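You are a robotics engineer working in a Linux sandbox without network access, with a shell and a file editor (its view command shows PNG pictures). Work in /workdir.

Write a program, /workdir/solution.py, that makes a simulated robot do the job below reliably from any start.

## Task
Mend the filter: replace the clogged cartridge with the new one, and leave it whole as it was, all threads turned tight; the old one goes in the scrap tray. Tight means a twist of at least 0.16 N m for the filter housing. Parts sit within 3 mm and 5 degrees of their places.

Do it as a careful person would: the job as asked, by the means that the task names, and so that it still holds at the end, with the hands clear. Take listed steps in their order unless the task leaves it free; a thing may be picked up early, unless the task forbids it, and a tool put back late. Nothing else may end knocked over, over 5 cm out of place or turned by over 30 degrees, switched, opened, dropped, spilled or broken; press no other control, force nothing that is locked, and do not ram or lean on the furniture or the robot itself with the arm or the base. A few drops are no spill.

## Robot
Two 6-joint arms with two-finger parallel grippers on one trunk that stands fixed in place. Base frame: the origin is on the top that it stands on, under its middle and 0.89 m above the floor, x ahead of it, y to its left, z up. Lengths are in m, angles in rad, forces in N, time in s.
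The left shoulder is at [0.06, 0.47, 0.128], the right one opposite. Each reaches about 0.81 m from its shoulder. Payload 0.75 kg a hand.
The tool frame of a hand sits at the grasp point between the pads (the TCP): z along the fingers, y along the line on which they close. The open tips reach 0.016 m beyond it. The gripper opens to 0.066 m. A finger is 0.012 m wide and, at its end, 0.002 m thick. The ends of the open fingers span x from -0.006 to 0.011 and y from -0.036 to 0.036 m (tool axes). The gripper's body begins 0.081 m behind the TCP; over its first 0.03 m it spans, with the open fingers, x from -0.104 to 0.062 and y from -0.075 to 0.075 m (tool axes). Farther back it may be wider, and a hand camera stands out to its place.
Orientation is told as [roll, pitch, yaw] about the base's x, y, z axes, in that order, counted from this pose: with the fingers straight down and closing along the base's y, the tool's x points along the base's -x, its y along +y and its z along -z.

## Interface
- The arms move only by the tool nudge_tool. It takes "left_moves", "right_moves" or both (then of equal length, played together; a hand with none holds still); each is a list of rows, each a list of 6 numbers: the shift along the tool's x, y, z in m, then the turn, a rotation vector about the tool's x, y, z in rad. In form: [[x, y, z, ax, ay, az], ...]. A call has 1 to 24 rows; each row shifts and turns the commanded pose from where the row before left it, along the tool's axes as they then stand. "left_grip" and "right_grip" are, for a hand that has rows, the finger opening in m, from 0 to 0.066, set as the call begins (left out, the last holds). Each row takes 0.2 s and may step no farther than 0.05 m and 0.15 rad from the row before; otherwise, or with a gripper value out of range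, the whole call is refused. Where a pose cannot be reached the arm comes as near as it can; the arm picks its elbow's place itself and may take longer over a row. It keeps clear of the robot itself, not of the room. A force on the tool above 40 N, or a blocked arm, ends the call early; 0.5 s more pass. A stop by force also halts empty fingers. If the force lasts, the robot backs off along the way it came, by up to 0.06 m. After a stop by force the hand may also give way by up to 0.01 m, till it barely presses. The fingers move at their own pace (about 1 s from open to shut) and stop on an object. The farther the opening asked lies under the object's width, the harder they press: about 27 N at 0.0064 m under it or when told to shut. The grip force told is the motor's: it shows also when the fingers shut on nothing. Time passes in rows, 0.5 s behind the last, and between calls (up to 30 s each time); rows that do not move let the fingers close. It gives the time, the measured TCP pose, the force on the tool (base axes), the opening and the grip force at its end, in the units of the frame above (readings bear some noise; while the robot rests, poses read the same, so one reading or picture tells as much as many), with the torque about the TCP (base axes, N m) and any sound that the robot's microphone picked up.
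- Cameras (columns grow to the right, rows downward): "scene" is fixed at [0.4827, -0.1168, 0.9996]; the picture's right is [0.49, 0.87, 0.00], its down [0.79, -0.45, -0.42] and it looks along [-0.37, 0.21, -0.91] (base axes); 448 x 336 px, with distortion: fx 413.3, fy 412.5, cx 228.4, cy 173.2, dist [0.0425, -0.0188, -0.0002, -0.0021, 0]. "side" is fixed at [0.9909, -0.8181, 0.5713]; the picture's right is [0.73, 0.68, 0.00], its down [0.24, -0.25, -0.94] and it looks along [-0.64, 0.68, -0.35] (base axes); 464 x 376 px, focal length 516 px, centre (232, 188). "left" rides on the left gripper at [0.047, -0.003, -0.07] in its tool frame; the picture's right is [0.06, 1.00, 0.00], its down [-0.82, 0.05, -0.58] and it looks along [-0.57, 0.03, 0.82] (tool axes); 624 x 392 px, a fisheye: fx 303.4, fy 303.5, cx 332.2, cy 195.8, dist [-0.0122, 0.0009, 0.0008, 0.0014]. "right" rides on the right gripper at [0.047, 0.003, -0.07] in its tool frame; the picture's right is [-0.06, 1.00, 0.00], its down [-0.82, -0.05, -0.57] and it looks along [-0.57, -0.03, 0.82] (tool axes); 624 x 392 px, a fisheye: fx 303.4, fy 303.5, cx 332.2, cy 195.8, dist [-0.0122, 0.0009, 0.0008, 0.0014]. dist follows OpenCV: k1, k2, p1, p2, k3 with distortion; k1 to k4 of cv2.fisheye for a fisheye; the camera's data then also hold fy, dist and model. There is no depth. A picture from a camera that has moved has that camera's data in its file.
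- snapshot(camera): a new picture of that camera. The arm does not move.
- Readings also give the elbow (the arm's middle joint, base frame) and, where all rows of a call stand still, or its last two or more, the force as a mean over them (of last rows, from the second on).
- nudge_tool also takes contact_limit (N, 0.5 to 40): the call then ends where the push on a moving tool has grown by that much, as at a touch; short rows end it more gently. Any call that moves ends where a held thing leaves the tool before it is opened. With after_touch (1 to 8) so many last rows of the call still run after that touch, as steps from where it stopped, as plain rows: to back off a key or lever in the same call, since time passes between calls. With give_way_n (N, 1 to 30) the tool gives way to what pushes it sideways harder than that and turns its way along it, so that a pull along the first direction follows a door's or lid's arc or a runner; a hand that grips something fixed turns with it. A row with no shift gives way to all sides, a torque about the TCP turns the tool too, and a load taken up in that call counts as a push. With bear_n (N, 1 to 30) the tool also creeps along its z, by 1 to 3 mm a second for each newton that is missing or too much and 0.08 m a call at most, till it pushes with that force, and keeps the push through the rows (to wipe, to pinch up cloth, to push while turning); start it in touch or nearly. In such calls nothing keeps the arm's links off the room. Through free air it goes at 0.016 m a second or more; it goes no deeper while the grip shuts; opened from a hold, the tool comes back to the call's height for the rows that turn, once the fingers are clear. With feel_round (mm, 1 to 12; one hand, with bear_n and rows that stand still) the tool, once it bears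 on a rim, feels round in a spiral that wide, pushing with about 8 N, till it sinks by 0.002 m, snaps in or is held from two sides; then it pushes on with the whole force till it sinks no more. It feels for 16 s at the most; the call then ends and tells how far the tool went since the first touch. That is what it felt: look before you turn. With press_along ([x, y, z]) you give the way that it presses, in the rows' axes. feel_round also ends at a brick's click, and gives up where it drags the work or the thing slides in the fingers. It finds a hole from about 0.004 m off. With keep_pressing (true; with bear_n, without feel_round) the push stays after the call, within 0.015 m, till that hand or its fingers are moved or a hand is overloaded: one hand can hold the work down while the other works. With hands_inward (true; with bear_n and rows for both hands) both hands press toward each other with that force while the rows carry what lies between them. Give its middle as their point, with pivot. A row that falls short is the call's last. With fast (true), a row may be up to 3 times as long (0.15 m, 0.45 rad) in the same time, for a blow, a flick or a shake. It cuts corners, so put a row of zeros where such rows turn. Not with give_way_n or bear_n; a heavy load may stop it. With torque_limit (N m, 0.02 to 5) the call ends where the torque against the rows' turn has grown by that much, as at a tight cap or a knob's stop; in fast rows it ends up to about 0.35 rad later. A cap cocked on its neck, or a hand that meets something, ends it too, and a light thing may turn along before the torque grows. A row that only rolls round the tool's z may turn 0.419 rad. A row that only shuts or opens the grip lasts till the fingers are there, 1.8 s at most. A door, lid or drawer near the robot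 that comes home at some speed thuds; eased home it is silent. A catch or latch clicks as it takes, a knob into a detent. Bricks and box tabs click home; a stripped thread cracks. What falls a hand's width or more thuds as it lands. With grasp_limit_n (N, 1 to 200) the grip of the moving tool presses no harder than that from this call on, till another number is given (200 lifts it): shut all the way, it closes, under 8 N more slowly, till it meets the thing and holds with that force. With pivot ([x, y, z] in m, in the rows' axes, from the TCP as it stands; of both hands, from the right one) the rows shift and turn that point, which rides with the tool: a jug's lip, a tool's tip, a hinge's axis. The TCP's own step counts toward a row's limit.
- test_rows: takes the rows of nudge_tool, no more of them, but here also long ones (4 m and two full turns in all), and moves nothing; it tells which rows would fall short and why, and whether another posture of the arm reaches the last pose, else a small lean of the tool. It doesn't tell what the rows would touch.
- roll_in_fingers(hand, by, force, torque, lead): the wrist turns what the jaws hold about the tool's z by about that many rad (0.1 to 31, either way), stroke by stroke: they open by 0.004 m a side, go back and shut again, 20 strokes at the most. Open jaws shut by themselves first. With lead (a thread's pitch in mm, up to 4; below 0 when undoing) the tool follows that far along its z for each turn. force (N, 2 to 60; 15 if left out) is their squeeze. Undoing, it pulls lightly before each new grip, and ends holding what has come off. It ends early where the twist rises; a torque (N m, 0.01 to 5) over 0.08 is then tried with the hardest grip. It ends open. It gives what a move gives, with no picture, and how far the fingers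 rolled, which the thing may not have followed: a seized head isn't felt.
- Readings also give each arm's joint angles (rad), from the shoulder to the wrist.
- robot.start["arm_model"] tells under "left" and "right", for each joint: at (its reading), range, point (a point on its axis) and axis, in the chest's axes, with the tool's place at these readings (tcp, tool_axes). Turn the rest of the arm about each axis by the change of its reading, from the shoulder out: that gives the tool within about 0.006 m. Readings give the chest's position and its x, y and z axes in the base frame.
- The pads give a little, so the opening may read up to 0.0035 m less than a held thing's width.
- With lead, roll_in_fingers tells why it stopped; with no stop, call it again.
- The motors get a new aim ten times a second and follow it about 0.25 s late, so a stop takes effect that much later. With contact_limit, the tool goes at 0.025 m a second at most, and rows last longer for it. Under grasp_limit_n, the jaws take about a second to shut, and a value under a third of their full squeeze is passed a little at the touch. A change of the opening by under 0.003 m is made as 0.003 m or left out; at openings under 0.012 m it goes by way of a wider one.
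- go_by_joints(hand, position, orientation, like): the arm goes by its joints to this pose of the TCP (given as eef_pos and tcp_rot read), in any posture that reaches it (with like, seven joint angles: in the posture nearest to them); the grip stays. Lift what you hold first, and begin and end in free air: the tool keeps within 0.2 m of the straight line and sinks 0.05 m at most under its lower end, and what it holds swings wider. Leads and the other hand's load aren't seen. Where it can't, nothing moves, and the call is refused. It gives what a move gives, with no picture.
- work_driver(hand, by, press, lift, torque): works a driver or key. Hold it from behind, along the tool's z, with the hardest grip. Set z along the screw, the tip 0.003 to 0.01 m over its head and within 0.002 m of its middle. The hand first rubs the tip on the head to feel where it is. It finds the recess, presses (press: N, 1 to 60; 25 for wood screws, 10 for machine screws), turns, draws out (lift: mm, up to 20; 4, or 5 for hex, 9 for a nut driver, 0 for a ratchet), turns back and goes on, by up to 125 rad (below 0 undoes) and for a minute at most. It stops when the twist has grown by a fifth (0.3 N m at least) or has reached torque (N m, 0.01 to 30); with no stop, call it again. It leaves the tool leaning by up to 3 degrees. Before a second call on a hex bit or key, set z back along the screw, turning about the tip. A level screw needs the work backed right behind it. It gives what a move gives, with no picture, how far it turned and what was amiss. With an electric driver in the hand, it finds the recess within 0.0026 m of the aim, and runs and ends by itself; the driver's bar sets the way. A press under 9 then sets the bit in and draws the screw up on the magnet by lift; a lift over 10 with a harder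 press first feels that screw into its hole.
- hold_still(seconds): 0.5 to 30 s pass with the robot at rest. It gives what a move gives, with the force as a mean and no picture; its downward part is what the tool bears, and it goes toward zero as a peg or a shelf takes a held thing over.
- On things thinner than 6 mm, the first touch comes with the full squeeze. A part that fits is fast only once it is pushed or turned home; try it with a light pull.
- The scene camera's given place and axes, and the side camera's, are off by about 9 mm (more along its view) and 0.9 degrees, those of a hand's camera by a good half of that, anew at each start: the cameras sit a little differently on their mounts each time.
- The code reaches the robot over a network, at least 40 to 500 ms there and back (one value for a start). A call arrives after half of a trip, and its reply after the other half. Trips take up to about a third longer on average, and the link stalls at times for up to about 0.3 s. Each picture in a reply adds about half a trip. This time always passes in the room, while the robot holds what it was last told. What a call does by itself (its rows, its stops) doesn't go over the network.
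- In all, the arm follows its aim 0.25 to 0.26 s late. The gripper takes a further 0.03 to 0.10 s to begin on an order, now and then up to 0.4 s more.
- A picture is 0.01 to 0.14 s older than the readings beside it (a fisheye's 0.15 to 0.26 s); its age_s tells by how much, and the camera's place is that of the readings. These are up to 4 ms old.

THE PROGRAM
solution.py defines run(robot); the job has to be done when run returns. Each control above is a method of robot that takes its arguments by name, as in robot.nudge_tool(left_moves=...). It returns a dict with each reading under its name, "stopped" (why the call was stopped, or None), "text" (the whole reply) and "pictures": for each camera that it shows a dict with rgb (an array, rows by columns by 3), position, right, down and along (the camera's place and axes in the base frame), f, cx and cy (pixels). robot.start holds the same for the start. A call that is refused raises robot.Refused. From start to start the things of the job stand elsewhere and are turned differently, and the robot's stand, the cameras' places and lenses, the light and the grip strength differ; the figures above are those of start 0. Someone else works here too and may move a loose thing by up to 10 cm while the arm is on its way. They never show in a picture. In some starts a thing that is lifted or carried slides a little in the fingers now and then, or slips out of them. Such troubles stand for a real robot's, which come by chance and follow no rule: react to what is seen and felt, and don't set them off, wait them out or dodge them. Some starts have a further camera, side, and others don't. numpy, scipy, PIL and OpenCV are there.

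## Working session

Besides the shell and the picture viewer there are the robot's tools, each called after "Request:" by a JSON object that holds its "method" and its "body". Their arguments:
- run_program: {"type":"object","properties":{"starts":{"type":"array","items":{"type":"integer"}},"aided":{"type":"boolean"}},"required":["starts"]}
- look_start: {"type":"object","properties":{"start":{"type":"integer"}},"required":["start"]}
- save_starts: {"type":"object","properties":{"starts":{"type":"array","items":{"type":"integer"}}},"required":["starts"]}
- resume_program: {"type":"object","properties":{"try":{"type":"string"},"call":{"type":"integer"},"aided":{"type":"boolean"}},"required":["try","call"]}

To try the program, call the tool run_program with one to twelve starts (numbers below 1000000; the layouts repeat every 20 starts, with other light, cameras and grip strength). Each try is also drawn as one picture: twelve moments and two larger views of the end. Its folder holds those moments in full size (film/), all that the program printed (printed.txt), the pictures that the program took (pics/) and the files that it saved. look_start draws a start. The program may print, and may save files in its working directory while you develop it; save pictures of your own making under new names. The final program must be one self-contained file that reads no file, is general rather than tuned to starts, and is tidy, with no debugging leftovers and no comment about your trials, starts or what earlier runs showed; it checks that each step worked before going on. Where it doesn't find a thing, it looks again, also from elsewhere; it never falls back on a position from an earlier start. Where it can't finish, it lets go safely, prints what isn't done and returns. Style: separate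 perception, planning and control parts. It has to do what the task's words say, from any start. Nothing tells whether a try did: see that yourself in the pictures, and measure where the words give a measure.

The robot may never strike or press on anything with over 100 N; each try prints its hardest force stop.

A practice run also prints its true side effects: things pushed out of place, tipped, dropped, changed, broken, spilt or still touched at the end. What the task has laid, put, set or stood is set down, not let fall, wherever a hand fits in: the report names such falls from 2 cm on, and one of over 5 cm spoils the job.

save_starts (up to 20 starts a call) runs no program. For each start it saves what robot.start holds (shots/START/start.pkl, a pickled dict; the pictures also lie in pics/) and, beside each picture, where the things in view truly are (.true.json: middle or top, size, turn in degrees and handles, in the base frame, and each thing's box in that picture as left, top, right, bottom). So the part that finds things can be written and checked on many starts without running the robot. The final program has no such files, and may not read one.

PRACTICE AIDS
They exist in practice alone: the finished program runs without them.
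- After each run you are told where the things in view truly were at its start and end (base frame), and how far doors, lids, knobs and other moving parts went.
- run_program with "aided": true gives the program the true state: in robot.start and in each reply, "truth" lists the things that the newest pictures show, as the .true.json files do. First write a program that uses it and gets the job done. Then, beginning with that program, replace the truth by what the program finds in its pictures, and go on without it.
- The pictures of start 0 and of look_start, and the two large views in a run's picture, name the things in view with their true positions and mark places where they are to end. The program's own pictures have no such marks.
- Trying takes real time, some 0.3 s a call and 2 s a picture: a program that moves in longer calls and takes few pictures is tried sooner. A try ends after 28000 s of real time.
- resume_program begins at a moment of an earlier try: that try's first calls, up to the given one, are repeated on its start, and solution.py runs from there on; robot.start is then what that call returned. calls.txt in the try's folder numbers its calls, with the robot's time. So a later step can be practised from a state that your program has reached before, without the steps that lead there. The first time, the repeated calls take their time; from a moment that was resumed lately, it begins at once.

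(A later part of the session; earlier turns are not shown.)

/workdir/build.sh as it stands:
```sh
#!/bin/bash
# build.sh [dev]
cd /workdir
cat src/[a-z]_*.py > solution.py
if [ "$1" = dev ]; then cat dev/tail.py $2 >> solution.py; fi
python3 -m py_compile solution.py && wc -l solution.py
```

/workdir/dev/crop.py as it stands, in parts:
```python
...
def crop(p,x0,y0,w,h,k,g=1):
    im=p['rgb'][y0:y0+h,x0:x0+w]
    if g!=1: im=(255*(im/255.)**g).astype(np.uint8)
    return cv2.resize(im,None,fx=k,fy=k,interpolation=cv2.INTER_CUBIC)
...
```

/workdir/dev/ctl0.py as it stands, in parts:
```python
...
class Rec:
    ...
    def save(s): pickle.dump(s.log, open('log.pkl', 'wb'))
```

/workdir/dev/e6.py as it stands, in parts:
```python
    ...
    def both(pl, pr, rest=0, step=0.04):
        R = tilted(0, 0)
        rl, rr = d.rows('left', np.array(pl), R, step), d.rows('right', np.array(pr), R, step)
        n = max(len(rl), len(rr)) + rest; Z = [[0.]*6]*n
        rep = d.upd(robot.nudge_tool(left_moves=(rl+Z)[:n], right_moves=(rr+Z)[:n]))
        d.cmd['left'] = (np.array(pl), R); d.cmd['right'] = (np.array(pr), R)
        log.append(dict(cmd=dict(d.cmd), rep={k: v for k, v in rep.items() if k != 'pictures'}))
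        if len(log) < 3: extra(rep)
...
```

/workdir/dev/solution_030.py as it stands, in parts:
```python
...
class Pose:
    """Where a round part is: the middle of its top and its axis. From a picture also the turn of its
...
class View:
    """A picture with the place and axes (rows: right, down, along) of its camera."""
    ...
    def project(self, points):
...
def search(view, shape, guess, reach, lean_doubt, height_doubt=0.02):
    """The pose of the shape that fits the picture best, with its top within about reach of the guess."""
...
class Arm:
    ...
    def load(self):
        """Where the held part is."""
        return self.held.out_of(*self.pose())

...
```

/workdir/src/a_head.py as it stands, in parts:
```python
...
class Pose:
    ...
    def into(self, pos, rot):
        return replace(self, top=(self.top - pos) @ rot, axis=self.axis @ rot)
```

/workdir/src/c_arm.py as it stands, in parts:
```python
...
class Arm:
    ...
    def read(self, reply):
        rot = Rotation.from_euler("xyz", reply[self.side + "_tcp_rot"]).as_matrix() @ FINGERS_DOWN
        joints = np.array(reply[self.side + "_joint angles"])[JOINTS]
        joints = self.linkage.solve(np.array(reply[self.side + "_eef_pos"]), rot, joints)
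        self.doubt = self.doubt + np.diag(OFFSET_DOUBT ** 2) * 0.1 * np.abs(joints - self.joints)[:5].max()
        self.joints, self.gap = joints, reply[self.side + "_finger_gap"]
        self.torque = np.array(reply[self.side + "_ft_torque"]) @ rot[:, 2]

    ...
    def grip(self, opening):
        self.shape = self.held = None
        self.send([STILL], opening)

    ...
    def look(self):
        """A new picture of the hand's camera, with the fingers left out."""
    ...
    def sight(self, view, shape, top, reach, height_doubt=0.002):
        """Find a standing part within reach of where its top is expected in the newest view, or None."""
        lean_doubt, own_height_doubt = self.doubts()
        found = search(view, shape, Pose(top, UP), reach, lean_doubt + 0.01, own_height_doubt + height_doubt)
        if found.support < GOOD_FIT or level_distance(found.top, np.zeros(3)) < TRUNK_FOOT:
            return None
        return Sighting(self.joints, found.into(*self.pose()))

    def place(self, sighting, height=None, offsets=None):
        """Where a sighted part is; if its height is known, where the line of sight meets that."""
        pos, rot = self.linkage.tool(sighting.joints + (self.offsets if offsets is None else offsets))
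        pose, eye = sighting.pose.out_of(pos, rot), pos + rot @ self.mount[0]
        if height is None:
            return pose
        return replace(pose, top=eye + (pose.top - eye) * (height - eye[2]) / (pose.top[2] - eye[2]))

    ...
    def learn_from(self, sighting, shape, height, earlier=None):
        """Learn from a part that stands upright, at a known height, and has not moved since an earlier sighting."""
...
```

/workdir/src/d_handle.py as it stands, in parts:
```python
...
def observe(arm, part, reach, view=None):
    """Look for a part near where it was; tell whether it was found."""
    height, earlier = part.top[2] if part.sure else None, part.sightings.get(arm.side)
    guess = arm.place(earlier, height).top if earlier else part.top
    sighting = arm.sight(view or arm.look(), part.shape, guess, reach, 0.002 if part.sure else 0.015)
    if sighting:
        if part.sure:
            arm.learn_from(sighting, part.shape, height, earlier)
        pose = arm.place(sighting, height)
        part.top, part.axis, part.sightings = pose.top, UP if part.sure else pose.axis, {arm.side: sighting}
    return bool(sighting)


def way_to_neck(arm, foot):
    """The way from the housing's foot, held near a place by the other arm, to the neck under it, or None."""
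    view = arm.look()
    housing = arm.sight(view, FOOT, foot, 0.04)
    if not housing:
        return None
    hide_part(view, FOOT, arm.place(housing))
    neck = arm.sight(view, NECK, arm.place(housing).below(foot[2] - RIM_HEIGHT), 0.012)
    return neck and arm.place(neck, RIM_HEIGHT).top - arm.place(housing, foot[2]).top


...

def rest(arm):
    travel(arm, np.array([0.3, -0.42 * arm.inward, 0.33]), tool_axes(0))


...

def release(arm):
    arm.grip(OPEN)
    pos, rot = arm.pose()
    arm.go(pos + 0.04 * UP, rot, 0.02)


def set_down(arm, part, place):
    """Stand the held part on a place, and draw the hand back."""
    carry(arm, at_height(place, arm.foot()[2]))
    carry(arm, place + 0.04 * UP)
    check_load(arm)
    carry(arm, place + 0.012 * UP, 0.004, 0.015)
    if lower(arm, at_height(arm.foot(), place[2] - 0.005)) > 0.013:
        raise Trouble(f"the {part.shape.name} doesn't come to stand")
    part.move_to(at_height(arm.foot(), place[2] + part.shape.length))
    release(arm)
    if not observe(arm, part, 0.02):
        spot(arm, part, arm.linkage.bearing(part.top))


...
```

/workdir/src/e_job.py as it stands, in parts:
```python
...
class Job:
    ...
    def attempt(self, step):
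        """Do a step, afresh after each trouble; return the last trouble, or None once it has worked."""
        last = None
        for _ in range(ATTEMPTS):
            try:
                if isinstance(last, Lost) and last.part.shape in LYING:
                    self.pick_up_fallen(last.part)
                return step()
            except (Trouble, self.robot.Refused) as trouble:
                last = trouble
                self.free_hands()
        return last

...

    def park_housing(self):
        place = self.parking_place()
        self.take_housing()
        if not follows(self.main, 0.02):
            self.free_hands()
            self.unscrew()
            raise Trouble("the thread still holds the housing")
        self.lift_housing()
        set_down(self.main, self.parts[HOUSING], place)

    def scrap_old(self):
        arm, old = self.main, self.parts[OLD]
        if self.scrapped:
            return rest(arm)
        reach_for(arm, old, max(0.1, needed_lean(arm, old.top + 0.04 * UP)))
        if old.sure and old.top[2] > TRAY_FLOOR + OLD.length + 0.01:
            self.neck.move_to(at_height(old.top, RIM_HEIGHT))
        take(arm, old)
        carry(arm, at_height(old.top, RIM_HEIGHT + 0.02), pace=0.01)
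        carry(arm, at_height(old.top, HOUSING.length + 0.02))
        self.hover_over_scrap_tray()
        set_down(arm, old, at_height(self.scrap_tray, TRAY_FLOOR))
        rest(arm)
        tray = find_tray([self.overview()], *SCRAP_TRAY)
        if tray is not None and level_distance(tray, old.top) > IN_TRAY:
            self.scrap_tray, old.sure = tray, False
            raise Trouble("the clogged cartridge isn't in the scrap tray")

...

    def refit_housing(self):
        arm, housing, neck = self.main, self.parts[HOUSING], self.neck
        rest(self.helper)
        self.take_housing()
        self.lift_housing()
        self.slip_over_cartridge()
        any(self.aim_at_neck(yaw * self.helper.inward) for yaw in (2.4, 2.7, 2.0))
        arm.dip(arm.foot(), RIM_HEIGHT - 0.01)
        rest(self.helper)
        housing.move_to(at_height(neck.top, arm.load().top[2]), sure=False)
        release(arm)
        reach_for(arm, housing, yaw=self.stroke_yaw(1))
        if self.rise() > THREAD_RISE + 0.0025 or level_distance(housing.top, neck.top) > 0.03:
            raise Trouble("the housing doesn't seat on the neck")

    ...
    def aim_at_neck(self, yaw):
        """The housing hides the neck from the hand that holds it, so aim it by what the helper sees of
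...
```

Request:
{"method": "resume_program", "body": {"try": "030_start110", "call": 187, "aided": true}}

```text
start 110: the program ran to its end; ended at 354 s after 24 calls; force stops 0; side effects: none; picture: runs/035_start110/film.png
truly, at the start (base frame, m): water filter base middle [0.184, 0.032, 0.098], turned 106.0 degrees; new cartridge middle [0.161, 0.271, 0.057], turned 97.0 degrees; filter housing middle [0.197, -0.012, 0.093], turned 106.0 degrees; scrap top [0.058, -0.241, 0.004], turned 100.0 degrees; blue saucer tray middle [0.123, 0.266, 0.006], turned 97.0 degrees; scrap tray middle [0.058, -0.241, 0.015], turned 100.0 degrees
truly, at the end (base frame, m): water filter base middle [0.184, 0.032, 0.098], turned 106.0 degrees; new cartridge middle [0.198, -0.012, 0.078], turned 27.0 degrees; filter housing middle [0.228, -0.176, 0.068], turned -147.0 degrees; clogged cartridge middle [0.064, -0.252, 0.057], turned 122.0 degrees; scrap top [0.058, -0.241, 0.004], turned 100.0 degrees; scrap tray middle [0.058, -0.241, 0.015], turned 100.0 degrees; blue saucer tray middle [0.123, 0.266, 0.006], turned 97.0 degrees; water filter leaflet middle [-0.184, 0.008, 0.133], turned 82.0 degrees
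hold [0.2013, -0.0118, 0.1309] 0.0657 [1.5, -6.1, 1.1] [([0.205, -0.013, 0.081], 9, 27.0)]
-y [0.2003, -0.0119, 0.1309] 0.0657 [0.8, -0.2, -0.6] [([0.205, -0.013, 0.081], 9, 27.0)]
-y [0.1959, -0.0128, 0.1308] 0.0657 [1.0, -1.1, -1.0] [([0.202, -0.014, 0.08], 6, 27.0)]
-y [0.1935, -0.0135, 0.1309] 0.0657 [0.7, 1.5, -1.4] [([0.198, -0.012, 0.078], 0, 27.0)]
-y [0.1892, -0.0146, 0.1309] 0.0657 [3.2, -5.6, 1.6] [([0.198, -0.012, 0.078], 0, 27.0)]
+y [0.1892, -0.0146, 0.1309] 0.0657 [0.8, -2.1, -0.7] [([0.198, -0.012, 0.078], 0, 27.0)]
+y [0.193, -0.0136, 0.1309] 0.0657 [-0.7, -2.5, -0.7] [([0.198, -0.012, 0.078], 0, 27.0)]
+y [0.1962, -0.013, 0.1309] 0.0657 [-0.5, -2.1, -1.0] [([0.198, -0.012, 0.078], 0, 27.0)]
+y [0.2002, -0.0118, 0.131] 0.0657 [-1.2, 2.3, -0.4] [([0.198, -0.012, 0.078], 0, 27.0)]
shut [0.2004, -0.0118, 0.1311] 0.0395 [0.1, -0.2, 0.7] [([0.197, -0.012, 0.078], 0, 27.0)]
open [0.2004, -0.0118, 0.1311] 0.0655 [-0.7, 1.9, -0.4] [([0.198, -0.012, 0.078], 0, 27.0)]
up [0.1994, -0.0073, 0.1606] 0.0655 [-0.9, -0.7, -5.3] [([0.198, -0.012, 0.078], 0, 27.0)]
```

```bash
cd /workdir; python - <<'E'
from PIL import Image, ImageDraw
import json, numpy as np, importlib.util, sys
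spec=importlib.util.spec_from_file_location('S','dev/solution_030.py'); S=importlib.util.module_from_spec(spec); sys.modules['S']=S; spec.loader.exec_module(S)
f='runs/030_start110/pics/238_left'
j=json.load(open(f+'.json')); j['rgb']=np.array(Image.open(f+'.png').convert('RGB'))
v=S.View(j)
n=S.search(v,S.NECK,S.Pose(np.array([0.2,-0.012,0.037]),S.UP),0.04,0.06,0.02); print(n)
Z=6; c=v.project(n.top); x0,y0=int(c[0]-80),int(c[1]-80)
im=Image.open(f+'.png').convert('RGB').crop((x0,y0,x0+160,y0+160)).resize((160*Z,160*Z),Image.BICUBIC); d=ImageDraw.Draw(im)
a=np.linspace(0,6.28,24); e1,e2=np.linalg.svd(n.axis[None])[2][1:]
for r,h,col in((0.005,-0.012,'red'),(0.005,-0.006,'yellow'),(0.005,0,'green'),(0.0225,0,'cyan'),(0.0225,-0.012,'orange')):
    p=v.project(n.top+h*n.axis+r*(np.cos(a)[:,None]*e1+np.sin(a)[:,None]*e2))
    for x,y in (p+0.5-[x0,y0])*Z: d.ellipse((x-1.5,y-1.5,x+1.5,y+1.5),fill=col)
im.save('v/m.png')
E
for f in runs/02[28]_start*/trace.txt; do grep -A7 "enter_neck/lower" $f | head -8 | grep -E "lower|fit new" | sed -e 's/.*foot/foot/' -e 's/.* T \[/T [/' | tr '\n' ' ' | cut -c1-200; echo; done
```

```text
Pose(top=array([ 0.19859012, -0.01293867,  0.0336835 ]), axis=array([0.04207594, 0.01979883, 0.99891823]), spin=0.0, support=np.float64(0.9791666666666666))
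foot [170.9, -13.9, 25.6] Fz 6.1 Tz -0.09   T [0.179, -0.013, 0.078] tilt 0 yaw 2.0 err [-8.3, -0.5, 0.1] 

foot [211.0, 33.1, 24.2] Fz 6.3 Tz 0.11   T [0.213, 0.027, 0.078] tilt 0 yaw 4.0 err [-1.0, 5.9, -1.3] 

foot [145.0, -15.2, 24.7] Fz 6.9 Tz 0.12   T [0.142, -0.017, 0.078] tilt 0 yaw -24.0 err [2.1, 3.5, -1.1] 

foot [148.5, 33.7, 22.9] Fz 2.1 Tz -0.09   T [0.138, 0.034, 0.078] tilt 0 yaw -21.0 err [9.9, -1.0, -2.3] 

foot [165.9, 39.1, 38.9] Fz 16.6 Tz 0.06   T [0.159, 0.027, 0.101] tilt 4 yaw -1.0 err [6.4, 3.3, 0.0] 


foot [191.7, 31.7, 24.5] Fz 1.4 Tz 0.01   T [0.188, 0.034, 0.078] tilt 0 yaw -42.0 err [2.6, -2.6, -1.1] 

foot [194.8, -11.7, 24.1] Fz 2.1 Tz 0.02   T [0.192, -0.017, 0.078] tilt 0 yaw 3.0 err [2.0, 7.5, -0.7] 

foot [251.7, 27.9, 24.6] Fz 5.3 Tz 0.06   T [0.255, 0.022, 0.078] tilt 0 yaw -53.0 err [-2.7, 5.6, -1.3] 

foot [147.9, -12.4, 26.6] Fz 6.6 Tz -0.09   T [0.146, -0.005, 0.078] tilt 0 yaw -3.0 err [0.7, -3.3, 0.4] 

foot [209.5, -12.2, 25.9] Fz 8.8 Tz 0.04   T [0.197, -0.012, 0.078] tilt 0 yaw 22.0 err [13.8, -0.0, 0.5] 

foot [150.0, 39.4, 37.2] Fz 12.8 Tz 0.15   T [0.158, 0.028, 0.104] tilt 2 yaw -29.0 err [-9.1, 3.6, -0.2] 

foot [202.4, -46.3, 38.8] Fz 15.7 Tz -0.05   T [0.212, -0.038, 0.099] tilt 176 yaw 153.0 err [-12.0, 0.0, -0.9] 

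foot [147.4, 31.4, 22.5] Fz 3.0 Tz -0.01   T [0.138, 0.034, 0.078] tilt 0 yaw -21.0 err [8.4, -2.4, -2.2] 

foot [213.5, 32.9, 38.4] Fz 9.9 Tz 0.08   T [0.211, 0.023, 0.103] tilt 3 yaw -9.0 err [-0.9, 0.9, 0.3] 

foot [278.9, -2.1, 24.7] Fz 4.5 Tz 0.10   T [0.258, 0.002, 0.078] tilt 0 yaw -56.0 err [21.4, -4.4, -0.8] 

foot [165.7, 31.8, 26.3] Fz 6.8 Tz 0.09   T [0.159, 0.026, 0.078] tilt 0 yaw 0.0 err [4.6, 2.6, -0.0] 

foot [204.1, 33.1, 25.5] Fz 6.2 Tz -0.09   T [0.203, 0.026, 0.078] tilt 0 yaw -9.0 err [0.3, 2.0, -0.7] 

foot [193.0, 33.5, 24.3] Fz 3.1 Tz 0.14   T [0.188, 0.034, 0.078] tilt 0 yaw -37.0 err [5.1, -0.2, -1.6] 

foot [195.8, -10.1, 24.7] Fz 6.7 Tz 0.06   T [0.193, -0.017, 0.078] tilt 0 yaw 1.0 err [2.6, 6.7, -0.7] 

foot [252.4, 28.8, 25.1] Fz 4.7 Tz -0.08   T [0.256, 0.022, 0.078] tilt 0 yaw -51.0 err [-3.5, 5.4, -0.7] 

foot [148.3, -12.2, 25.6] Fz 6.0 Tz 0.07   T [0.146, -0.006, 0.078] tilt 0 yaw -2.0 err [3.1, -2.4, 0.1] 

foot [209.0, -13.6, 25.6] Fz 6.9 Tz 0.08   T [0.198, -0.012, 0.078] tilt 0 yaw 22.0 err [11.6, 0.1, -0.4] 

foot [171.8, -22.4, 38.9] Fz 12.9 Tz 0.13   T [0.179, -0.012, 0.099] tilt 3 yaw 2.0 err [-8.0, -2.0, 0.6] 
```

View /workdir/v/m.png

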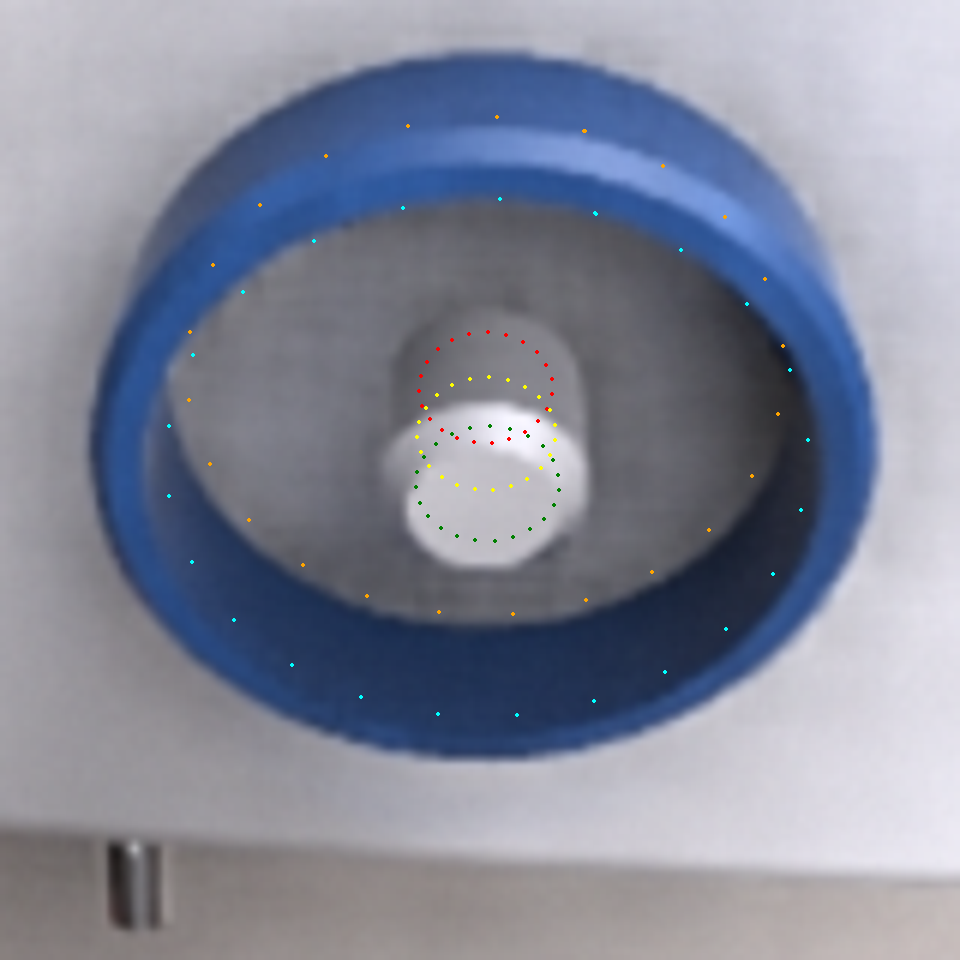

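```bash
cd /workdir; cat > solution.py <<'E'
def run(robot):
    Z = [0.0]*6
    def tell(tag, r):
        s = robot.snapshot(camera="left")
        print(tag, r["left_eef_pos"], r["left_finger_gap"], r["left_ft_force"], [(t["centre"], t.get("tilt"), t.get("yaw")) for t in s.get("truth", []) if t["name"] in ("new cartridge",)])
    if robot.start["left_finger_gap"] < 0.05:
        for g in (0.040, 0.043, 0.047, 0.052, 0.066): tell("open %s" % g, robot.nudge_tool(left_moves=[Z], left_grip=g))
    for k in range(2):
        tell("shut", robot.nudge_tool(left_moves=[Z], left_grip=0))
        tell("open", robot.nudge_tool(left_moves=[Z], left_grip=0.066))
    tell("up", robot.nudge_tool(left_moves=[[0,0,-0.01,0,0,0]]*4+[Z]*2))
E
```

```text
(no output)
```

Request:
{"method": "resume_program", "body": {"try": "030_start110", "call": 187, "aided": true}}

```text
start 110: the program ran to its end; ended at 341 s after 10 calls; force stops 0; side effects: none; picture: runs/036_start110/film.png
truly, at the start (base frame, m): water filter base middle [0.184, 0.032, 0.098], turned 106.0 degrees; new cartridge middle [0.161, 0.271, 0.057], turned 97.0 degrees; filter housing middle [0.197, -0.012, 0.093], turned 106.0 degrees; scrap top [0.058, -0.241, 0.004], turned 100.0 degrees; blue saucer tray middle [0.123, 0.266, 0.006], turned 97.0 degrees; scrap tray middle [0.058, -0.241, 0.015], turned 100.0 degrees
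truly, at the end (base frame, m): water filter base middle [0.184, 0.032, 0.098], turned 106.0 degrees; new cartridge middle [0.197, -0.012, 0.078], turned 27.0 degrees; filter housing middle [0.228, -0.176, 0.068], turned -147.0 degrees; clogged cartridge middle [0.064, -0.252, 0.057], turned 122.0 degrees; scrap top [0.058, -0.241, 0.004], turned 100.0 degrees; scrap tray middle [0.058, -0.241, 0.015], turned 100.0 degrees; blue saucer tray middle [0.123, 0.266, 0.006], turned 97.0 degrees; water filter leaflet middle [-0.184, 0.008, 0.133], turned 82.0 degrees
shut [0.2012, -0.012, 0.1312] 0.0395 [0.5, -4.7, 1.5] [([0.198, -0.011, 0.078], 0, 28.0)]
open [0.2013, -0.0119, 0.1312] 0.0655 [0.7, -5.4, 1.3] [([0.197, -0.012, 0.078], 0, 27.0)]
shut [0.2012, -0.0119, 0.1311] 0.0395 [0.9, -4.6, 1.9] [([0.198, -0.012, 0.078], 0, 27.0)]
open [0.2013, -0.0118, 0.1311] 0.0655 [0.6, -4.1, 0.9] [([0.197, -0.012, 0.078], 0, 27.0)]
up [0.2005, -0.0076, 0.16] 0.0655 [0.0, -1.1, -4.5] [([0.197, -0.012, 0.078], 0, 27.0)]
```

Request:
{"method": "resume_program", "body": {"try": "030_start110", "call": 186, "aided": true}}

```text
start 110: the program ran to its end; ended at 347 s after 20 calls; force stops 0; side effects: none; picture: runs/037_start110/film.png
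truly, at the start (base frame, m): water filter base middle [0.184, 0.032, 0.098], turned 106.0 degrees; new cartridge middle [0.161, 0.271, 0.057], turned 97.0 degrees; filter housing middle [0.197, -0.012, 0.093], turned 106.0 degrees; scrap top [0.058, -0.241, 0.004], turned 100.0 degrees; blue saucer tray middle [0.123, 0.266, 0.006], turned 97.0 degrees; scrap tray middle [0.058, -0.241, 0.015], turned 100.0 degrees
truly, at the end (base frame, m): water filter base middle [0.184, 0.032, 0.098], turned 106.0 degrees; new cartridge middle [0.197, -0.012, 0.078], turned 30.0 degrees; filter housing middle [0.228, -0.176, 0.068], turned -147.0 degrees; clogged cartridge middle [0.064, -0.252, 0.057], turned 122.0 degrees; scrap top [0.058, -0.241, 0.004], turned 100.0 degrees; scrap tray middle [0.058, -0.241, 0.015], turned 100.0 degrees; blue saucer tray middle [0.123, 0.266, 0.006], turned 97.0 degrees; water filter leaflet middle [-0.184, 0.008, 0.133], turned 82.0 degrees
open 0.04 [0.2011, -0.012, 0.1312] 0.0405 [0.9, -7.0, 2.9] [([0.198, -0.012, 0.078], 1, 30.0)]
open 0.043 [0.2012, -0.0119, 0.1312] 0.0435 [1.4, -5.5, 1.3] [([0.197, -0.013, 0.078], 0, 30.0)]
open 0.047 [0.2013, -0.0118, 0.1311] 0.0465 [1.5, -5.5, 1.1] [([0.197, -0.013, 0.078], 0, 30.0)]
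open 0.052 [0.2013, -0.0117, 0.1311] 0.0515 [0.8, -5.9, 1.8] [([0.197, -0.013, 0.078], 0, 30.0)]
open 0.066 [0.2014, -0.0116, 0.131] 0.0655 [1.4, -5.2, 1.2] [([0.197, -0.013, 0.078], 0, 30.0)]
shut [0.2013, -0.0116, 0.131] 0.0397 [-0.7, 0.2, -0.1] [([0.198, -0.012, 0.078], 1, 30.0)]
open [0.2014, -0.0116, 0.1311] 0.0657 [-0.6, 1.1, -0.3] [([0.197, -0.012, 0.078], 0, 30.0)]
shut [0.2014, -0.0116, 0.1311] 0.0395 [-1.4, 0.6, -0.1] [([0.198, -0.012, 0.078], 1, 30.0)]
open [0.2015, -0.0116, 0.1311] 0.0655 [-0.3, 0.5, -0.1] [([0.197, -0.012, 0.078], 0, 30.0)]
up [0.2001, -0.0053, 0.1608] 0.0655 [-0.1, 0.4, -4.5] [([0.197, -0.012, 0.078], 0, 30.0)]
```

```bash
cd /workdir; python - <<'E'
from PIL import Image, ImageDraw
import json, numpy as np, importlib.util, sys, time
np.set_printoptions(precision=4,suppress=True)
spec=importlib.util.spec_from_file_location('S','dev/solution_030.py'); S=importlib.util.module_from_spec(spec); sys.modules['S']=S; spec.loader.exec_module(S)
def view(f):
    j=json.load(open(f+'.json')); j['rgb']=np.array(Image.open(f+'.png').convert('RGB')); return S.View(j)
v=view('runs/032_start110/pics/224_left'); held=S.search(v,S.NEW,S.Pose(np.array([0.2,-0.015,0.13]),S.UP),0.02,0.06,0.01); print('held',held)
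v=view('runs/033_start110/pics/225_left')
for ld in (0.03,0.06,0.1):
    t=time.time(); print(ld,S.search(v,S.NEW,held,0.02,ld,0.004),time.time()-t)
top=np.array([0.2,-0.012,0.13])
for n in (224,230,232,238,247,249,254,259):
    f=S.search(view(f'runs/030_start110/pics/{n}_left'),S.NEW,S.Pose(top,S.UP),0.04,0.04,0.02); print(n,f); top=f.top
E
grep -h "fit .* T \[" runs/028_start*/trace.txt | grep -v "sup 0\.[0-3]" | sed -e 's/.*err \[//' -e 's/\].*//' | awk -F, '{print $3}' | sort -n | awk '{a[NR]=$1} END{print NR, a[1],a[2],a[3],a[5],a[10],a[int(NR/2)],a[NR-5],a[NR]}'
```

```text
held Pose(top=array([ 0.2017, -0.0158,  0.1292]), axis=array([ 0.0419, -0.0269,  0.9988]), spin=0.0, support=np.float64(0.7543215954785439))
0.03 Pose(top=array([ 0.2169, -0.0139,  0.1319]), axis=array([ 0.1881, -0.0158,  0.982 ]), spin=0.0, support=np.float64(0.7681196188841838)) 0.16923809051513672
0.06 Pose(top=array([ 0.2169, -0.0139,  0.1318]), axis=array([ 0.1882, -0.016 ,  0.982 ]), spin=0.0, support=np.float64(0.7733822510814107)) 0.07968974113464355
0.1 Pose(top=array([ 0.217 , -0.0139,  0.1318]), axis=array([ 0.1884, -0.0161,  0.982 ]), spin=0.0, support=np.float64(0.7475917890185168)) 0.07891511917114258
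224 Pose(top=array([0.1934, 0.0009, 0.0852]), axis=array([ 0.0279, -0.0177,  0.9995]), spin=0.0, support=np.float64(0.6780459317880607))
230 Pose(top=array([0.1905, 0.008 , 0.0745]), axis=array([0.0064, 0.0663, 0.9978]), spin=0.0, support=np.float64(0.5194913161279165))
232 Pose(top=array([0.1922, 0.0069, 0.0635]), axis=array([0.0263, 0.0618, 0.9977]), spin=0.0, support=np.float64(0.5092736492700884))
238 Pose(top=array([0.1928, 0.0067, 0.0602]), axis=array([0.0224, 0.0572, 0.9981]), spin=0.0, support=np.float64(0.48764138542037994))
247 Pose(top=array([0.182 , 0.0138, 0.1081]), axis=array([0.0099, 0.0282, 0.9996]), spin=0.0, support=np.float64(0.6437903749283156))
249 Pose(top=array([0.1876, 0.0113, 0.0809]), axis=array([0.0135, 0.0707, 0.9974]), spin=0.0, support=np.float64(0.5527304572415773))
254 Pose(top=array([0.192 , 0.0077, 0.064 ]), axis=array([0.0195, 0.0609, 0.998 ]), spin=0.0, support=np.float64(0.50939472459745))
259 Pose(top=array([0.1928, 0.0067, 0.0602]), axis=array([0.02  , 0.0586, 0.9981]), spin=0.0, support=np.float64(0.48577355123984))
711 -25.7 -25.2 -24.4 -20.8 -5.0 -0.1 8.1 23.3
```

```bash
cd /workdir; python - <<'E'
p='src/d_handle.py'; s=open(p).read()
old=s[s.index("    sighting = arm.sight(view or arm.look(), part.shape, guess"):s.index("def way_to_neck")]
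new='''    sighting = arm.sight(view or arm.look(), part.shape, guess, reach, 0.002 if part.sure else 0.015)
    if not sighting or arm.place(sighting, height).top[2] < part.shape.length - 0.015:
        return False
    if part.sure:
        arm.learn_from(sighting, part.shape, height, earlier)
    pose = arm.place(sighting, height)
    part.top, part.axis, part.sightings = pose.top, UP if part.sure else pose.axis, {arm.side: sighting}
    return True


'''
s=s.replace(old,new)
s=s.replace('"""Look for a part near where it was; tell whether it was found."""','"""Look for a part near where it was; tell whether it was found, high enough to be standing."""')
old=s[s.index("def release(arm):"):s.index("def set_down")]
new='''def open_fingers(arm):
    """Let the held part settle in an eased grip, open the fingers and see that it has come away from both."""
    shape, load = arm.shape, arm.load()
    for _ in range(3):
        arm.grip(min(arm.gap + 0.004, OPEN))
        arm.grip(OPEN)
        found = search(arm.look(), shape, load, 0.02, 0.06, 0.004)
        if found.support < GOOD_FIT or abs(found.into(*arm.pose()).top[1]) < 0.009:
            return
        arm.grip(0)


def release(arm):
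    """Open the hand and raise it off the part."""
    if arm.held and arm.gap > 0.03:
        open_fingers(arm)
    if arm.held or arm.gap < OPEN - 0.002:
        arm.grip(OPEN)
    pos, rot = arm.pose()
    arm.go(pos + 0.04 * UP, rot, 0.02)


'''
s=s.replace(old,new)
s=s.replace('''def rest(arm):
''','''def rest(arm):
    """Park an arm out of the way of the other one and of the fixed cameras."""
''')
open(p,'w').write(s)
p='src/e_job.py'; s=open(p).read()
s=s.replace('''        any(self.aim_at_neck(yaw * self.helper.inward) for yaw in (2.4, 2.7, 2.0))
''','''        for yaw in (2.4, 2.7, 2.0):
            if self.aim_at_neck(yaw * self.helper.inward):
                break
''')
for name,doc in {
 "free_hands":"Set down what the hands hold and raise them clear.",
 "survey":"Find the trays and the housing, and share the work between the arms.",
 "park_housing":"Lift the loose housing off the cartridge and stand it on the counter.",
 "scrap_old":"Draw the clogged cartridge out of the neck and stand it in the scrap tray.",
 "fit_new":"Take the new cartridge from its tray, over the spout, and stand it in the neck.",
 "refit_housing":"Stand the housing over the new cartridge, on its thread."}.items():
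    a=f"    def {name}(self):\n"; assert a in s
    s=s.replace(a,a+f'        """{doc}"""\n')
open(p,'w').write(s)
E
./build.sh dev; python -c "import ast;ast.parse(open('solution.py').read())"; grep -n -B2 -A14 "release(arm)" runs/030_start110/solution.py | head -0
```

```text
1474 solution.py
```

Request:
{"method": "run_program", "body": {"starts": [110,106,109,60,61,62,63,64,65,66,67,68], "aided": true}}

```text
start 110: the program ran to its end; ended at 618 s after 366 calls; force stops 0; side effects: none; picture: runs/038_start110/film.png
truly, at the start (base frame, m): water filter base middle [0.184, 0.032, 0.098], turned 106.0 degrees; new cartridge middle [0.161, 0.271, 0.057], turned 97.0 degrees; filter housing middle [0.197, -0.012, 0.093], turned 106.0 degrees; scrap top [0.058, -0.241, 0.004], turned 100.0 degrees; blue saucer tray middle [0.123, 0.266, 0.006], turned 97.0 degrees; scrap tray middle [0.058, -0.241, 0.015], turned 100.0 degrees
truly, at the end (base frame, m): water filter base middle [0.184, 0.032, 0.098], turned 106.0 degrees; new cartridge middle [0.197, -0.012, 0.078], turned 22.0 degrees; filter housing middle [0.197, -0.012, 0.093], turned -128.0 degrees; clogged cartridge middle [0.063, -0.252, 0.057], turned 122.0 degrees; scrap top [0.058, -0.241, 0.004], turned 100.0 degrees; blue saucer tray middle [0.123, 0.266, 0.006], turned 97.0 degrees; scrap tray middle [0.058, -0.241, 0.015], turned 100.0 degrees
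The filter has its new cartridge and is tight; the old one is in the scrap tray.
calls 366 pics 70 t 617.8

start 106: the program ran to its end; ended at 867 s after 459 calls; force stops 0; side effects: none; picture: runs/038_start106/film.png
truly, at the start (base frame, m): water filter base middle [0.175, -0.009, 0.098], turned -107.0 degrees; new cartridge middle [0.06, -0.271, 0.057], turned -111.0 degrees; filter housing middle [0.188, 0.035, 0.093], turned -107.0 degrees; scrap top [0.151, 0.252, 0.004], turned -60.0 degrees; water filter leaflet middle [0.424, -0.112, 0.133], turned -97.0 degrees; scrap tray middle [0.151, 0.252, 0.015], turned -60.0 degrees; blue saucer tray middle [0.095, -0.284, 0.006], turned -111.0 degrees
truly, at the end (base frame, m): water filter base middle [0.174, -0.007, 0.098], turned -106.0 degrees; filter housing middle [0.187, 0.037, 0.093], turned 16.0 degrees; clogged cartridge middle [0.155, 0.244, 0.057], turned -100.0 degrees; scrap top [0.151, 0.252, 0.004], turned -60.0 degrees; scrap tray middle [0.151, 0.252, 0.015], turned -60.0 degrees; blue saucer tray middle [0.095, -0.284, 0.006], turned -111.0 degrees; water filter leaflet middle [0.424, -0.112, 0.133], turned -97.0 degrees
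trouble at call 237 the housing can't be found
The filter has its new cartridge and is tight; the old one is in the scrap tray.
calls 459 pics 86 t 867.5

start 109: the program ran to its end; ended at 643 s after 376 calls; force stops 0; side effects: none; picture: runs/038_start109/film.png
truly, at the start (base frame, m): water filter base middle [0.142, 0.04, 0.098], turned 95.0 degrees; new cartridge middle [0.109, 0.282, 0.057], turned 78.0 degrees; filter housing middle [0.146, -0.006, 0.093], turned 95.0 degrees; scrap top [0.147, -0.257, 0.004], turned 77.0 degrees; scrap tray middle [0.147, -0.257, 0.015], turned 77.0 degrees; blue saucer tray middle [0.072, 0.289, 0.006], turned 78.0 degrees
truly, at the end (base frame, m): water filter base middle [0.142, 0.04, 0.098], turned 95.0 degrees; new cartridge middle [0.146, -0.006, 0.078], turned -2.0 degrees; filter housing middle [0.146, -0.006, 0.093], turned -139.0 degrees; clogged cartridge middle [0.149, -0.248, 0.057], turned 82.0 degrees; scrap top [0.147, -0.257, 0.004], turned 77.0 degrees; scrap tray middle [0.147, -0.257, 0.015], turned 77.0 degrees; blue saucer tray middle [0.072, 0.29, 0.006], turned 78.0 degrees
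The filter has its new cartridge and is tight; the old one is in the scrap tray.
calls 376 pics 73 t 643.2

start 60: the program ran to its end; ended at 613 s after 380 calls; force stops 0; side effects: none; picture: runs/038_start60/film.png
truly, at the start (base frame, m): water filter base middle [0.204, 0.009, 0.098], turned 99.0 degrees; new cartridge middle [0.124, 0.279, 0.057], turned 98.0 degrees; filter housing middle [0.212, -0.037, 0.093], turned 99.0 degrees; scrap top [0.075, -0.234, 0.004], turned 81.0 degrees; scrap tray middle [0.075, -0.234, 0.015], turned 81.0 degrees; blue saucer tray middle [0.086, 0.273, 0.006], turned 98.0 degrees
truly, at the end (base frame, m): water filter base middle [0.205, 0.009, 0.098], turned 99.0 degrees; new cartridge middle [0.212, -0.036, 0.078], turned 27.0 degrees; filter housing middle [0.212, -0.037, 0.093], turned -135.0 degrees; clogged cartridge middle [0.066, -0.251, 0.057], turned 118.0 degrees; scrap top [0.075, -0.234, 0.004], turned 81.0 degrees; blue saucer tray middle [0.086, 0.273, 0.006], turned 98.0 degrees; scrap tray middle [0.075, -0.234, 0.015], turned 81.0 degrees
The filter has its new cartridge and is tight; the old one is in the scrap tray.
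calls 380 pics 71 t 613.4

start 61: the program ran to its end; ended at 698 s after 379 calls; force stops 0; side effects: none; picture: runs/038_start61/film.png
truly, at the start (base frame, m): water filter base middle [0.148, -0.011, 0.098], turned -77.0 degrees; new cartridge middle [0.042, -0.251, 0.057], turned -97.0 degrees; filter housing middle [0.138, 0.034, 0.093], turned -77.0 degrees; scrap top [0.121, 0.268, 0.004], turned -68.0 degrees; water filter leaflet middle [0.368, -0.096, 0.133], turned -93.0 degrees; scrap tray middle [0.121, 0.268, 0.015], turned -68.0 degrees; blue saucer tray middle [0.079, -0.255, 0.006], turned -97.0 degrees
truly, at the end (base frame, m): water filter base middle [0.146, -0.008, 0.098], turned -78.0 degrees; new cartridge middle [0.137, 0.037, 0.078], turned -20.0 degrees; filter housing middle [0.137, 0.037, 0.093], turned 54.0 degrees; clogged cartridge middle [0.128, 0.27, 0.057], turned -64.0 degrees; scrap top [0.121, 0.268, 0.004], turned -68.0 degrees; scrap tray middle [0.121, 0.268, 0.015], turned -68.0 degrees; water filter leaflet middle [0.368, -0.096, 0.133], turned -93.0 degrees; blue saucer tray middle [0.079, -0.255, 0.006], turned -97.0 degrees
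trouble at call 100 the housing has slipped out of the fingers
The filter has its new cartridge and is tight; the old one is in the scrap tray.
calls 379 pics 72 t 697.4

start 62: the program ran to its end; ended at 591 s after 373 calls; force stops 0; side effects: none; picture: runs/038_start62/film.png
truly, at the start (base frame, m): water filter base middle [0.187, -0.016, 0.098], turned -121.0 degrees; new cartridge middle [0.154, -0.269, 0.057], turned -86.0 degrees; filter housing middle [0.211, 0.023, 0.093], turned -121.0 degrees; scrap top [0.196, 0.263, 0.004], turned -63.0 degrees; water filter leaflet middle [0.471, -0.076, 0.133], turned -79.0 degrees; scrap tray middle [0.196, 0.263, 0.015], turned -63.0 degrees; blue saucer tray middle [0.191, -0.266, 0.006], turned -86.0 degrees
truly, at the end (base frame, m): water filter base middle [0.187, -0.016, 0.098], turned -121.0 degrees; new cartridge middle [0.21, 0.024, 0.078], turned -14.0 degrees; filter housing middle [0.211, 0.024, 0.093], turned 9.0 degrees; clogged cartridge middle [0.199, 0.258, 0.057], turned -106.0 degrees; scrap top [0.196, 0.263, 0.004], turned -63.0 degrees; scrap tray middle [0.196, 0.263, 0.015], turned -63.0 degrees; blue saucer tray middle [0.191, -0.266, 0.006], turned -86.0 degrees
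The filter has its new cartridge and is tight; the old one is in the scrap tray.
calls 373 pics 69 t 591.4

start 63: the program ran to its end; ended at 650 s after 361 calls; force stops 0; side effects: none; picture: runs/038_start63/film.png
truly, at the start (base frame, m): water filter base middle [0.266, -0.043, 0.098], turned -78.0 degrees; new cartridge middle [0.08, -0.284, 0.057], turned -119.0 degrees; filter housing middle [0.257, 0.002, 0.093], turned -78.0 degrees; scrap top [0.081, 0.223, 0.004], turned -70.0 degrees; water filter leaflet middle [0.494, -0.124, 0.133], turned -94.0 degrees; blue saucer tray middle [0.113, -0.303, 0.006], turned -119.0 degrees; scrap tray middle [0.081, 0.223, 0.015], turned -70.0 degrees
truly, at the end (base frame, m): water filter base middle [0.266, -0.044, 0.098], turned -78.0 degrees; new cartridge middle [0.257, 0.001, 0.078], turned -55.0 degrees; filter housing middle [0.257, 0.002, 0.093], turned 62.0 degrees; clogged cartridge middle [0.086, 0.212, 0.057], turned -96.0 degrees; scrap top [0.081, 0.223, 0.004], turned -70.0 degrees; blue saucer tray middle [0.113, -0.303, 0.006], turned -119.0 degrees; water filter leaflet middle [0.494, -0.124, 0.133], turned -94.0 degrees; scrap tray middle [0.081, 0.223, 0.015], turned -70.0 degrees
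The filter has its new cartridge and is tight; the old one is in the scrap tray.
calls 361 pics 70 t 649.6

start 64: the program ran to its end; ended at 674 s after 393 calls; force stops 0; side effects: none; picture: runs/038_start64/film.png
truly, at the start (base frame, m): water filter base middle [0.171, -0.019, 0.098], turned -74.0 degrees; new cartridge middle [0.043, -0.297, 0.057], turned -80.0 degrees; filter housing middle [0.158, 0.026, 0.093], turned -74.0 degrees; scrap top [0.044, 0.25, 0.004], turned -71.0 degrees; water filter leaflet middle [0.452, -0.06, 0.133], turned -72.0 degrees; blue saucer tray middle [0.08, -0.291, 0.006], turned -80.0 degrees; scrap tray middle [0.044, 0.25, 0.015], turned -71.0 degrees
truly, at the end (base frame, m): water filter base middle [0.17, -0.017, 0.098], turned -75.0 degrees; new cartridge middle [0.158, 0.028, 0.078], turned -2.0 degrees; filter housing middle [0.158, 0.027, 0.093], turned 169.0 degrees; clogged cartridge middle [0.054, 0.251, 0.057], turned -89.0 degrees; scrap top [0.044, 0.25, 0.004], turned -71.0 degrees; blue saucer tray middle [0.08, -0.291, 0.006], turned -80.0 degrees; scrap tray middle [0.044, 0.25, 0.015], turned -71.0 degrees
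trouble at call 115 the housing has slipped out of the fingers
The filter has its new cartridge and is tight; the old one is in the scrap tray.
calls 393 pics 76 t 674.4

start 65: the program ran to its end; ended at 618 s after 400 calls; force stops 0; side effects: none; picture: runs/038_start65/film.png
truly, at the start (base frame, m): water filter base middle [0.178, -0.013, 0.098], turned -123.0 degrees; new cartridge middle [0.034, -0.246, 0.057], turned -85.0 degrees; filter housing middle [0.203, 0.026, 0.093], turned -123.0 degrees; scrap top [0.128, 0.257, 0.004], turned -61.0 degrees; water filter leaflet middle [0.463, -0.021, 0.133], turned -91.0 degrees; scrap tray middle [0.128, 0.257, 0.015], turned -61.0 degrees; blue saucer tray middle [0.072, -0.243, 0.006], turned -85.0 degrees
truly, at the end (base frame, m): water filter base middle [0.178, -0.013, 0.098], turned -123.0 degrees; new cartridge middle [0.203, 0.026, 0.078], turned -5.0 degrees; filter housing middle [0.203, 0.026, 0.093], turned 12.0 degrees; clogged cartridge middle [0.124, 0.266, 0.057], turned -125.0 degrees; scrap top [0.128, 0.257, 0.004], turned -61.0 degrees; scrap tray middle [0.128, 0.257, 0.015], turned -61.0 degrees; blue saucer tray middle [0.072, -0.243, 0.006], turned -85.0 degrees
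trouble at call 166 the new cartridge has slipped out of the fingers
The filter has its new cartridge and is tight; the old one is in the scrap tray.
calls 400 pics 75 t 618.2

start 66: the program ran to its end; ended at 689 s after 374 calls; force stops 0; side effects: none; picture: runs/038_start66/film.png
truly, at the start (base frame, m): water filter base middle [0.175, -0.009, 0.098], turned -107.0 degrees; new cartridge middle [0.06, -0.271, 0.057], turned -111.0 degrees; filter housing middle [0.188, 0.035, 0.093], turned -107.0 degrees; scrap top [0.151, 0.252, 0.004], turned -60.0 degrees; water filter leaflet middle [0.424, -0.112, 0.133], turned -97.0 degrees; scrap tray middle [0.151, 0.252, 0.015], turned -60.0 degrees; blue saucer tray middle [0.095, -0.284, 0.006], turned -111.0 degrees
truly, at the end (base frame, m): water filter base middle [0.174, -0.009, 0.098], turned -107.0 degrees; new cartridge middle [0.187, 0.035, 0.078], turned -41.0 degrees; filter housing middle [0.188, 0.035, 0.093], turned 15.0 degrees; clogged cartridge middle [0.157, 0.239, 0.057], turned -103.0 degrees; scrap top [0.151, 0.252, 0.004], turned -60.0 degrees; scrap tray middle [0.151, 0.252, 0.015], turned -60.0 degrees; blue saucer tray middle [0.095, -0.284, 0.006], turned -111.0 degrees; water filter leaflet middle [0.424, -0.112, 0.133], turned -97.0 degrees
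trouble at call 125 the clogged cartridge has slipped out of the fingers
The filter has its new cartridge and is tight; the old one is in the scrap tray.
calls 374 pics 72 t 689.1

start 67: the program ran to its end; ended at 610 s after 385 calls; force stops 0; side effects: none; picture: runs/038_start67/film.png
truly, at the start (base frame, m): water filter base middle [0.185, 0.029, 0.098], turned 99.0 degrees; new cartridge middle [0.176, 0.265, 0.057], turned 75.0 degrees; filter housing middle [0.192, -0.016, 0.093], turned 99.0 degrees; scrap top [0.074, -0.234, 0.004], turned 93.0 degrees; scrap tray middle [0.074, -0.234, 0.015], turned 93.0 degrees; blue saucer tray middle [0.14, 0.274, 0.006], turned 75.0 degrees
truly, at the end (base frame, m): water filter base middle [0.186, 0.029, 0.098], turned 99.0 degrees; new cartridge middle [0.193, -0.017, 0.078], turned 3.0 degrees; filter housing middle [0.193, -0.017, 0.093], turned 180.0 degrees; clogged cartridge middle [0.085, -0.234, 0.057], turned 115.0 degrees; scrap top [0.074, -0.233, 0.004], turned 93.0 degrees; blue saucer tray middle [0.14, 0.274, 0.006], turned 75.0 degrees; scrap tray middle [0.074, -0.233, 0.015], turned 93.0 degrees
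The filter has its new cartridge and is tight; the old one is in the scrap tray.
calls 385 pics 70 t 610.1

start 68: the program ran to its end; ended at 595 s after 360 calls; force stops 0; side effects: none; picture: runs/038_start68/film.png
truly, at the start (base frame, m): water filter base middle [0.262, -0.024, 0.098], turned -82.0 degrees; new cartridge middle [0.155, -0.275, 0.057], turned -120.0 degrees; filter housing middle [0.255, 0.022, 0.093], turned -82.0 degrees; scrap top [0.171, 0.239, 0.004], turned -92.0 degrees; water filter leaflet middle [0.492, -0.077, 0.133], turned -88.0 degrees; scrap tray middle [0.171, 0.239, 0.015], turned -92.0 degrees; blue saucer tray middle [0.188, -0.294, 0.006], turned -120.0 degrees
truly, at the end (base frame, m): water filter base middle [0.262, -0.024, 0.098], turned -82.0 degrees; new cartridge middle [0.256, 0.021, 0.078], turned -51.0 degrees; filter housing middle [0.255, 0.022, 0.093], turned 48.0 degrees; clogged cartridge middle [0.161, 0.245, 0.057], turned -81.0 degrees; scrap top [0.171, 0.239, 0.004], turned -92.0 degrees; blue saucer tray middle [0.188, -0.294, 0.006], turned -120.0 degrees; scrap tray middle [0.171, 0.239, 0.015], turned -92.0 degrees
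The filter has its new cartridge and is tight; the old one is in the scrap tray.
calls 360 pics 68 t 595.2
```

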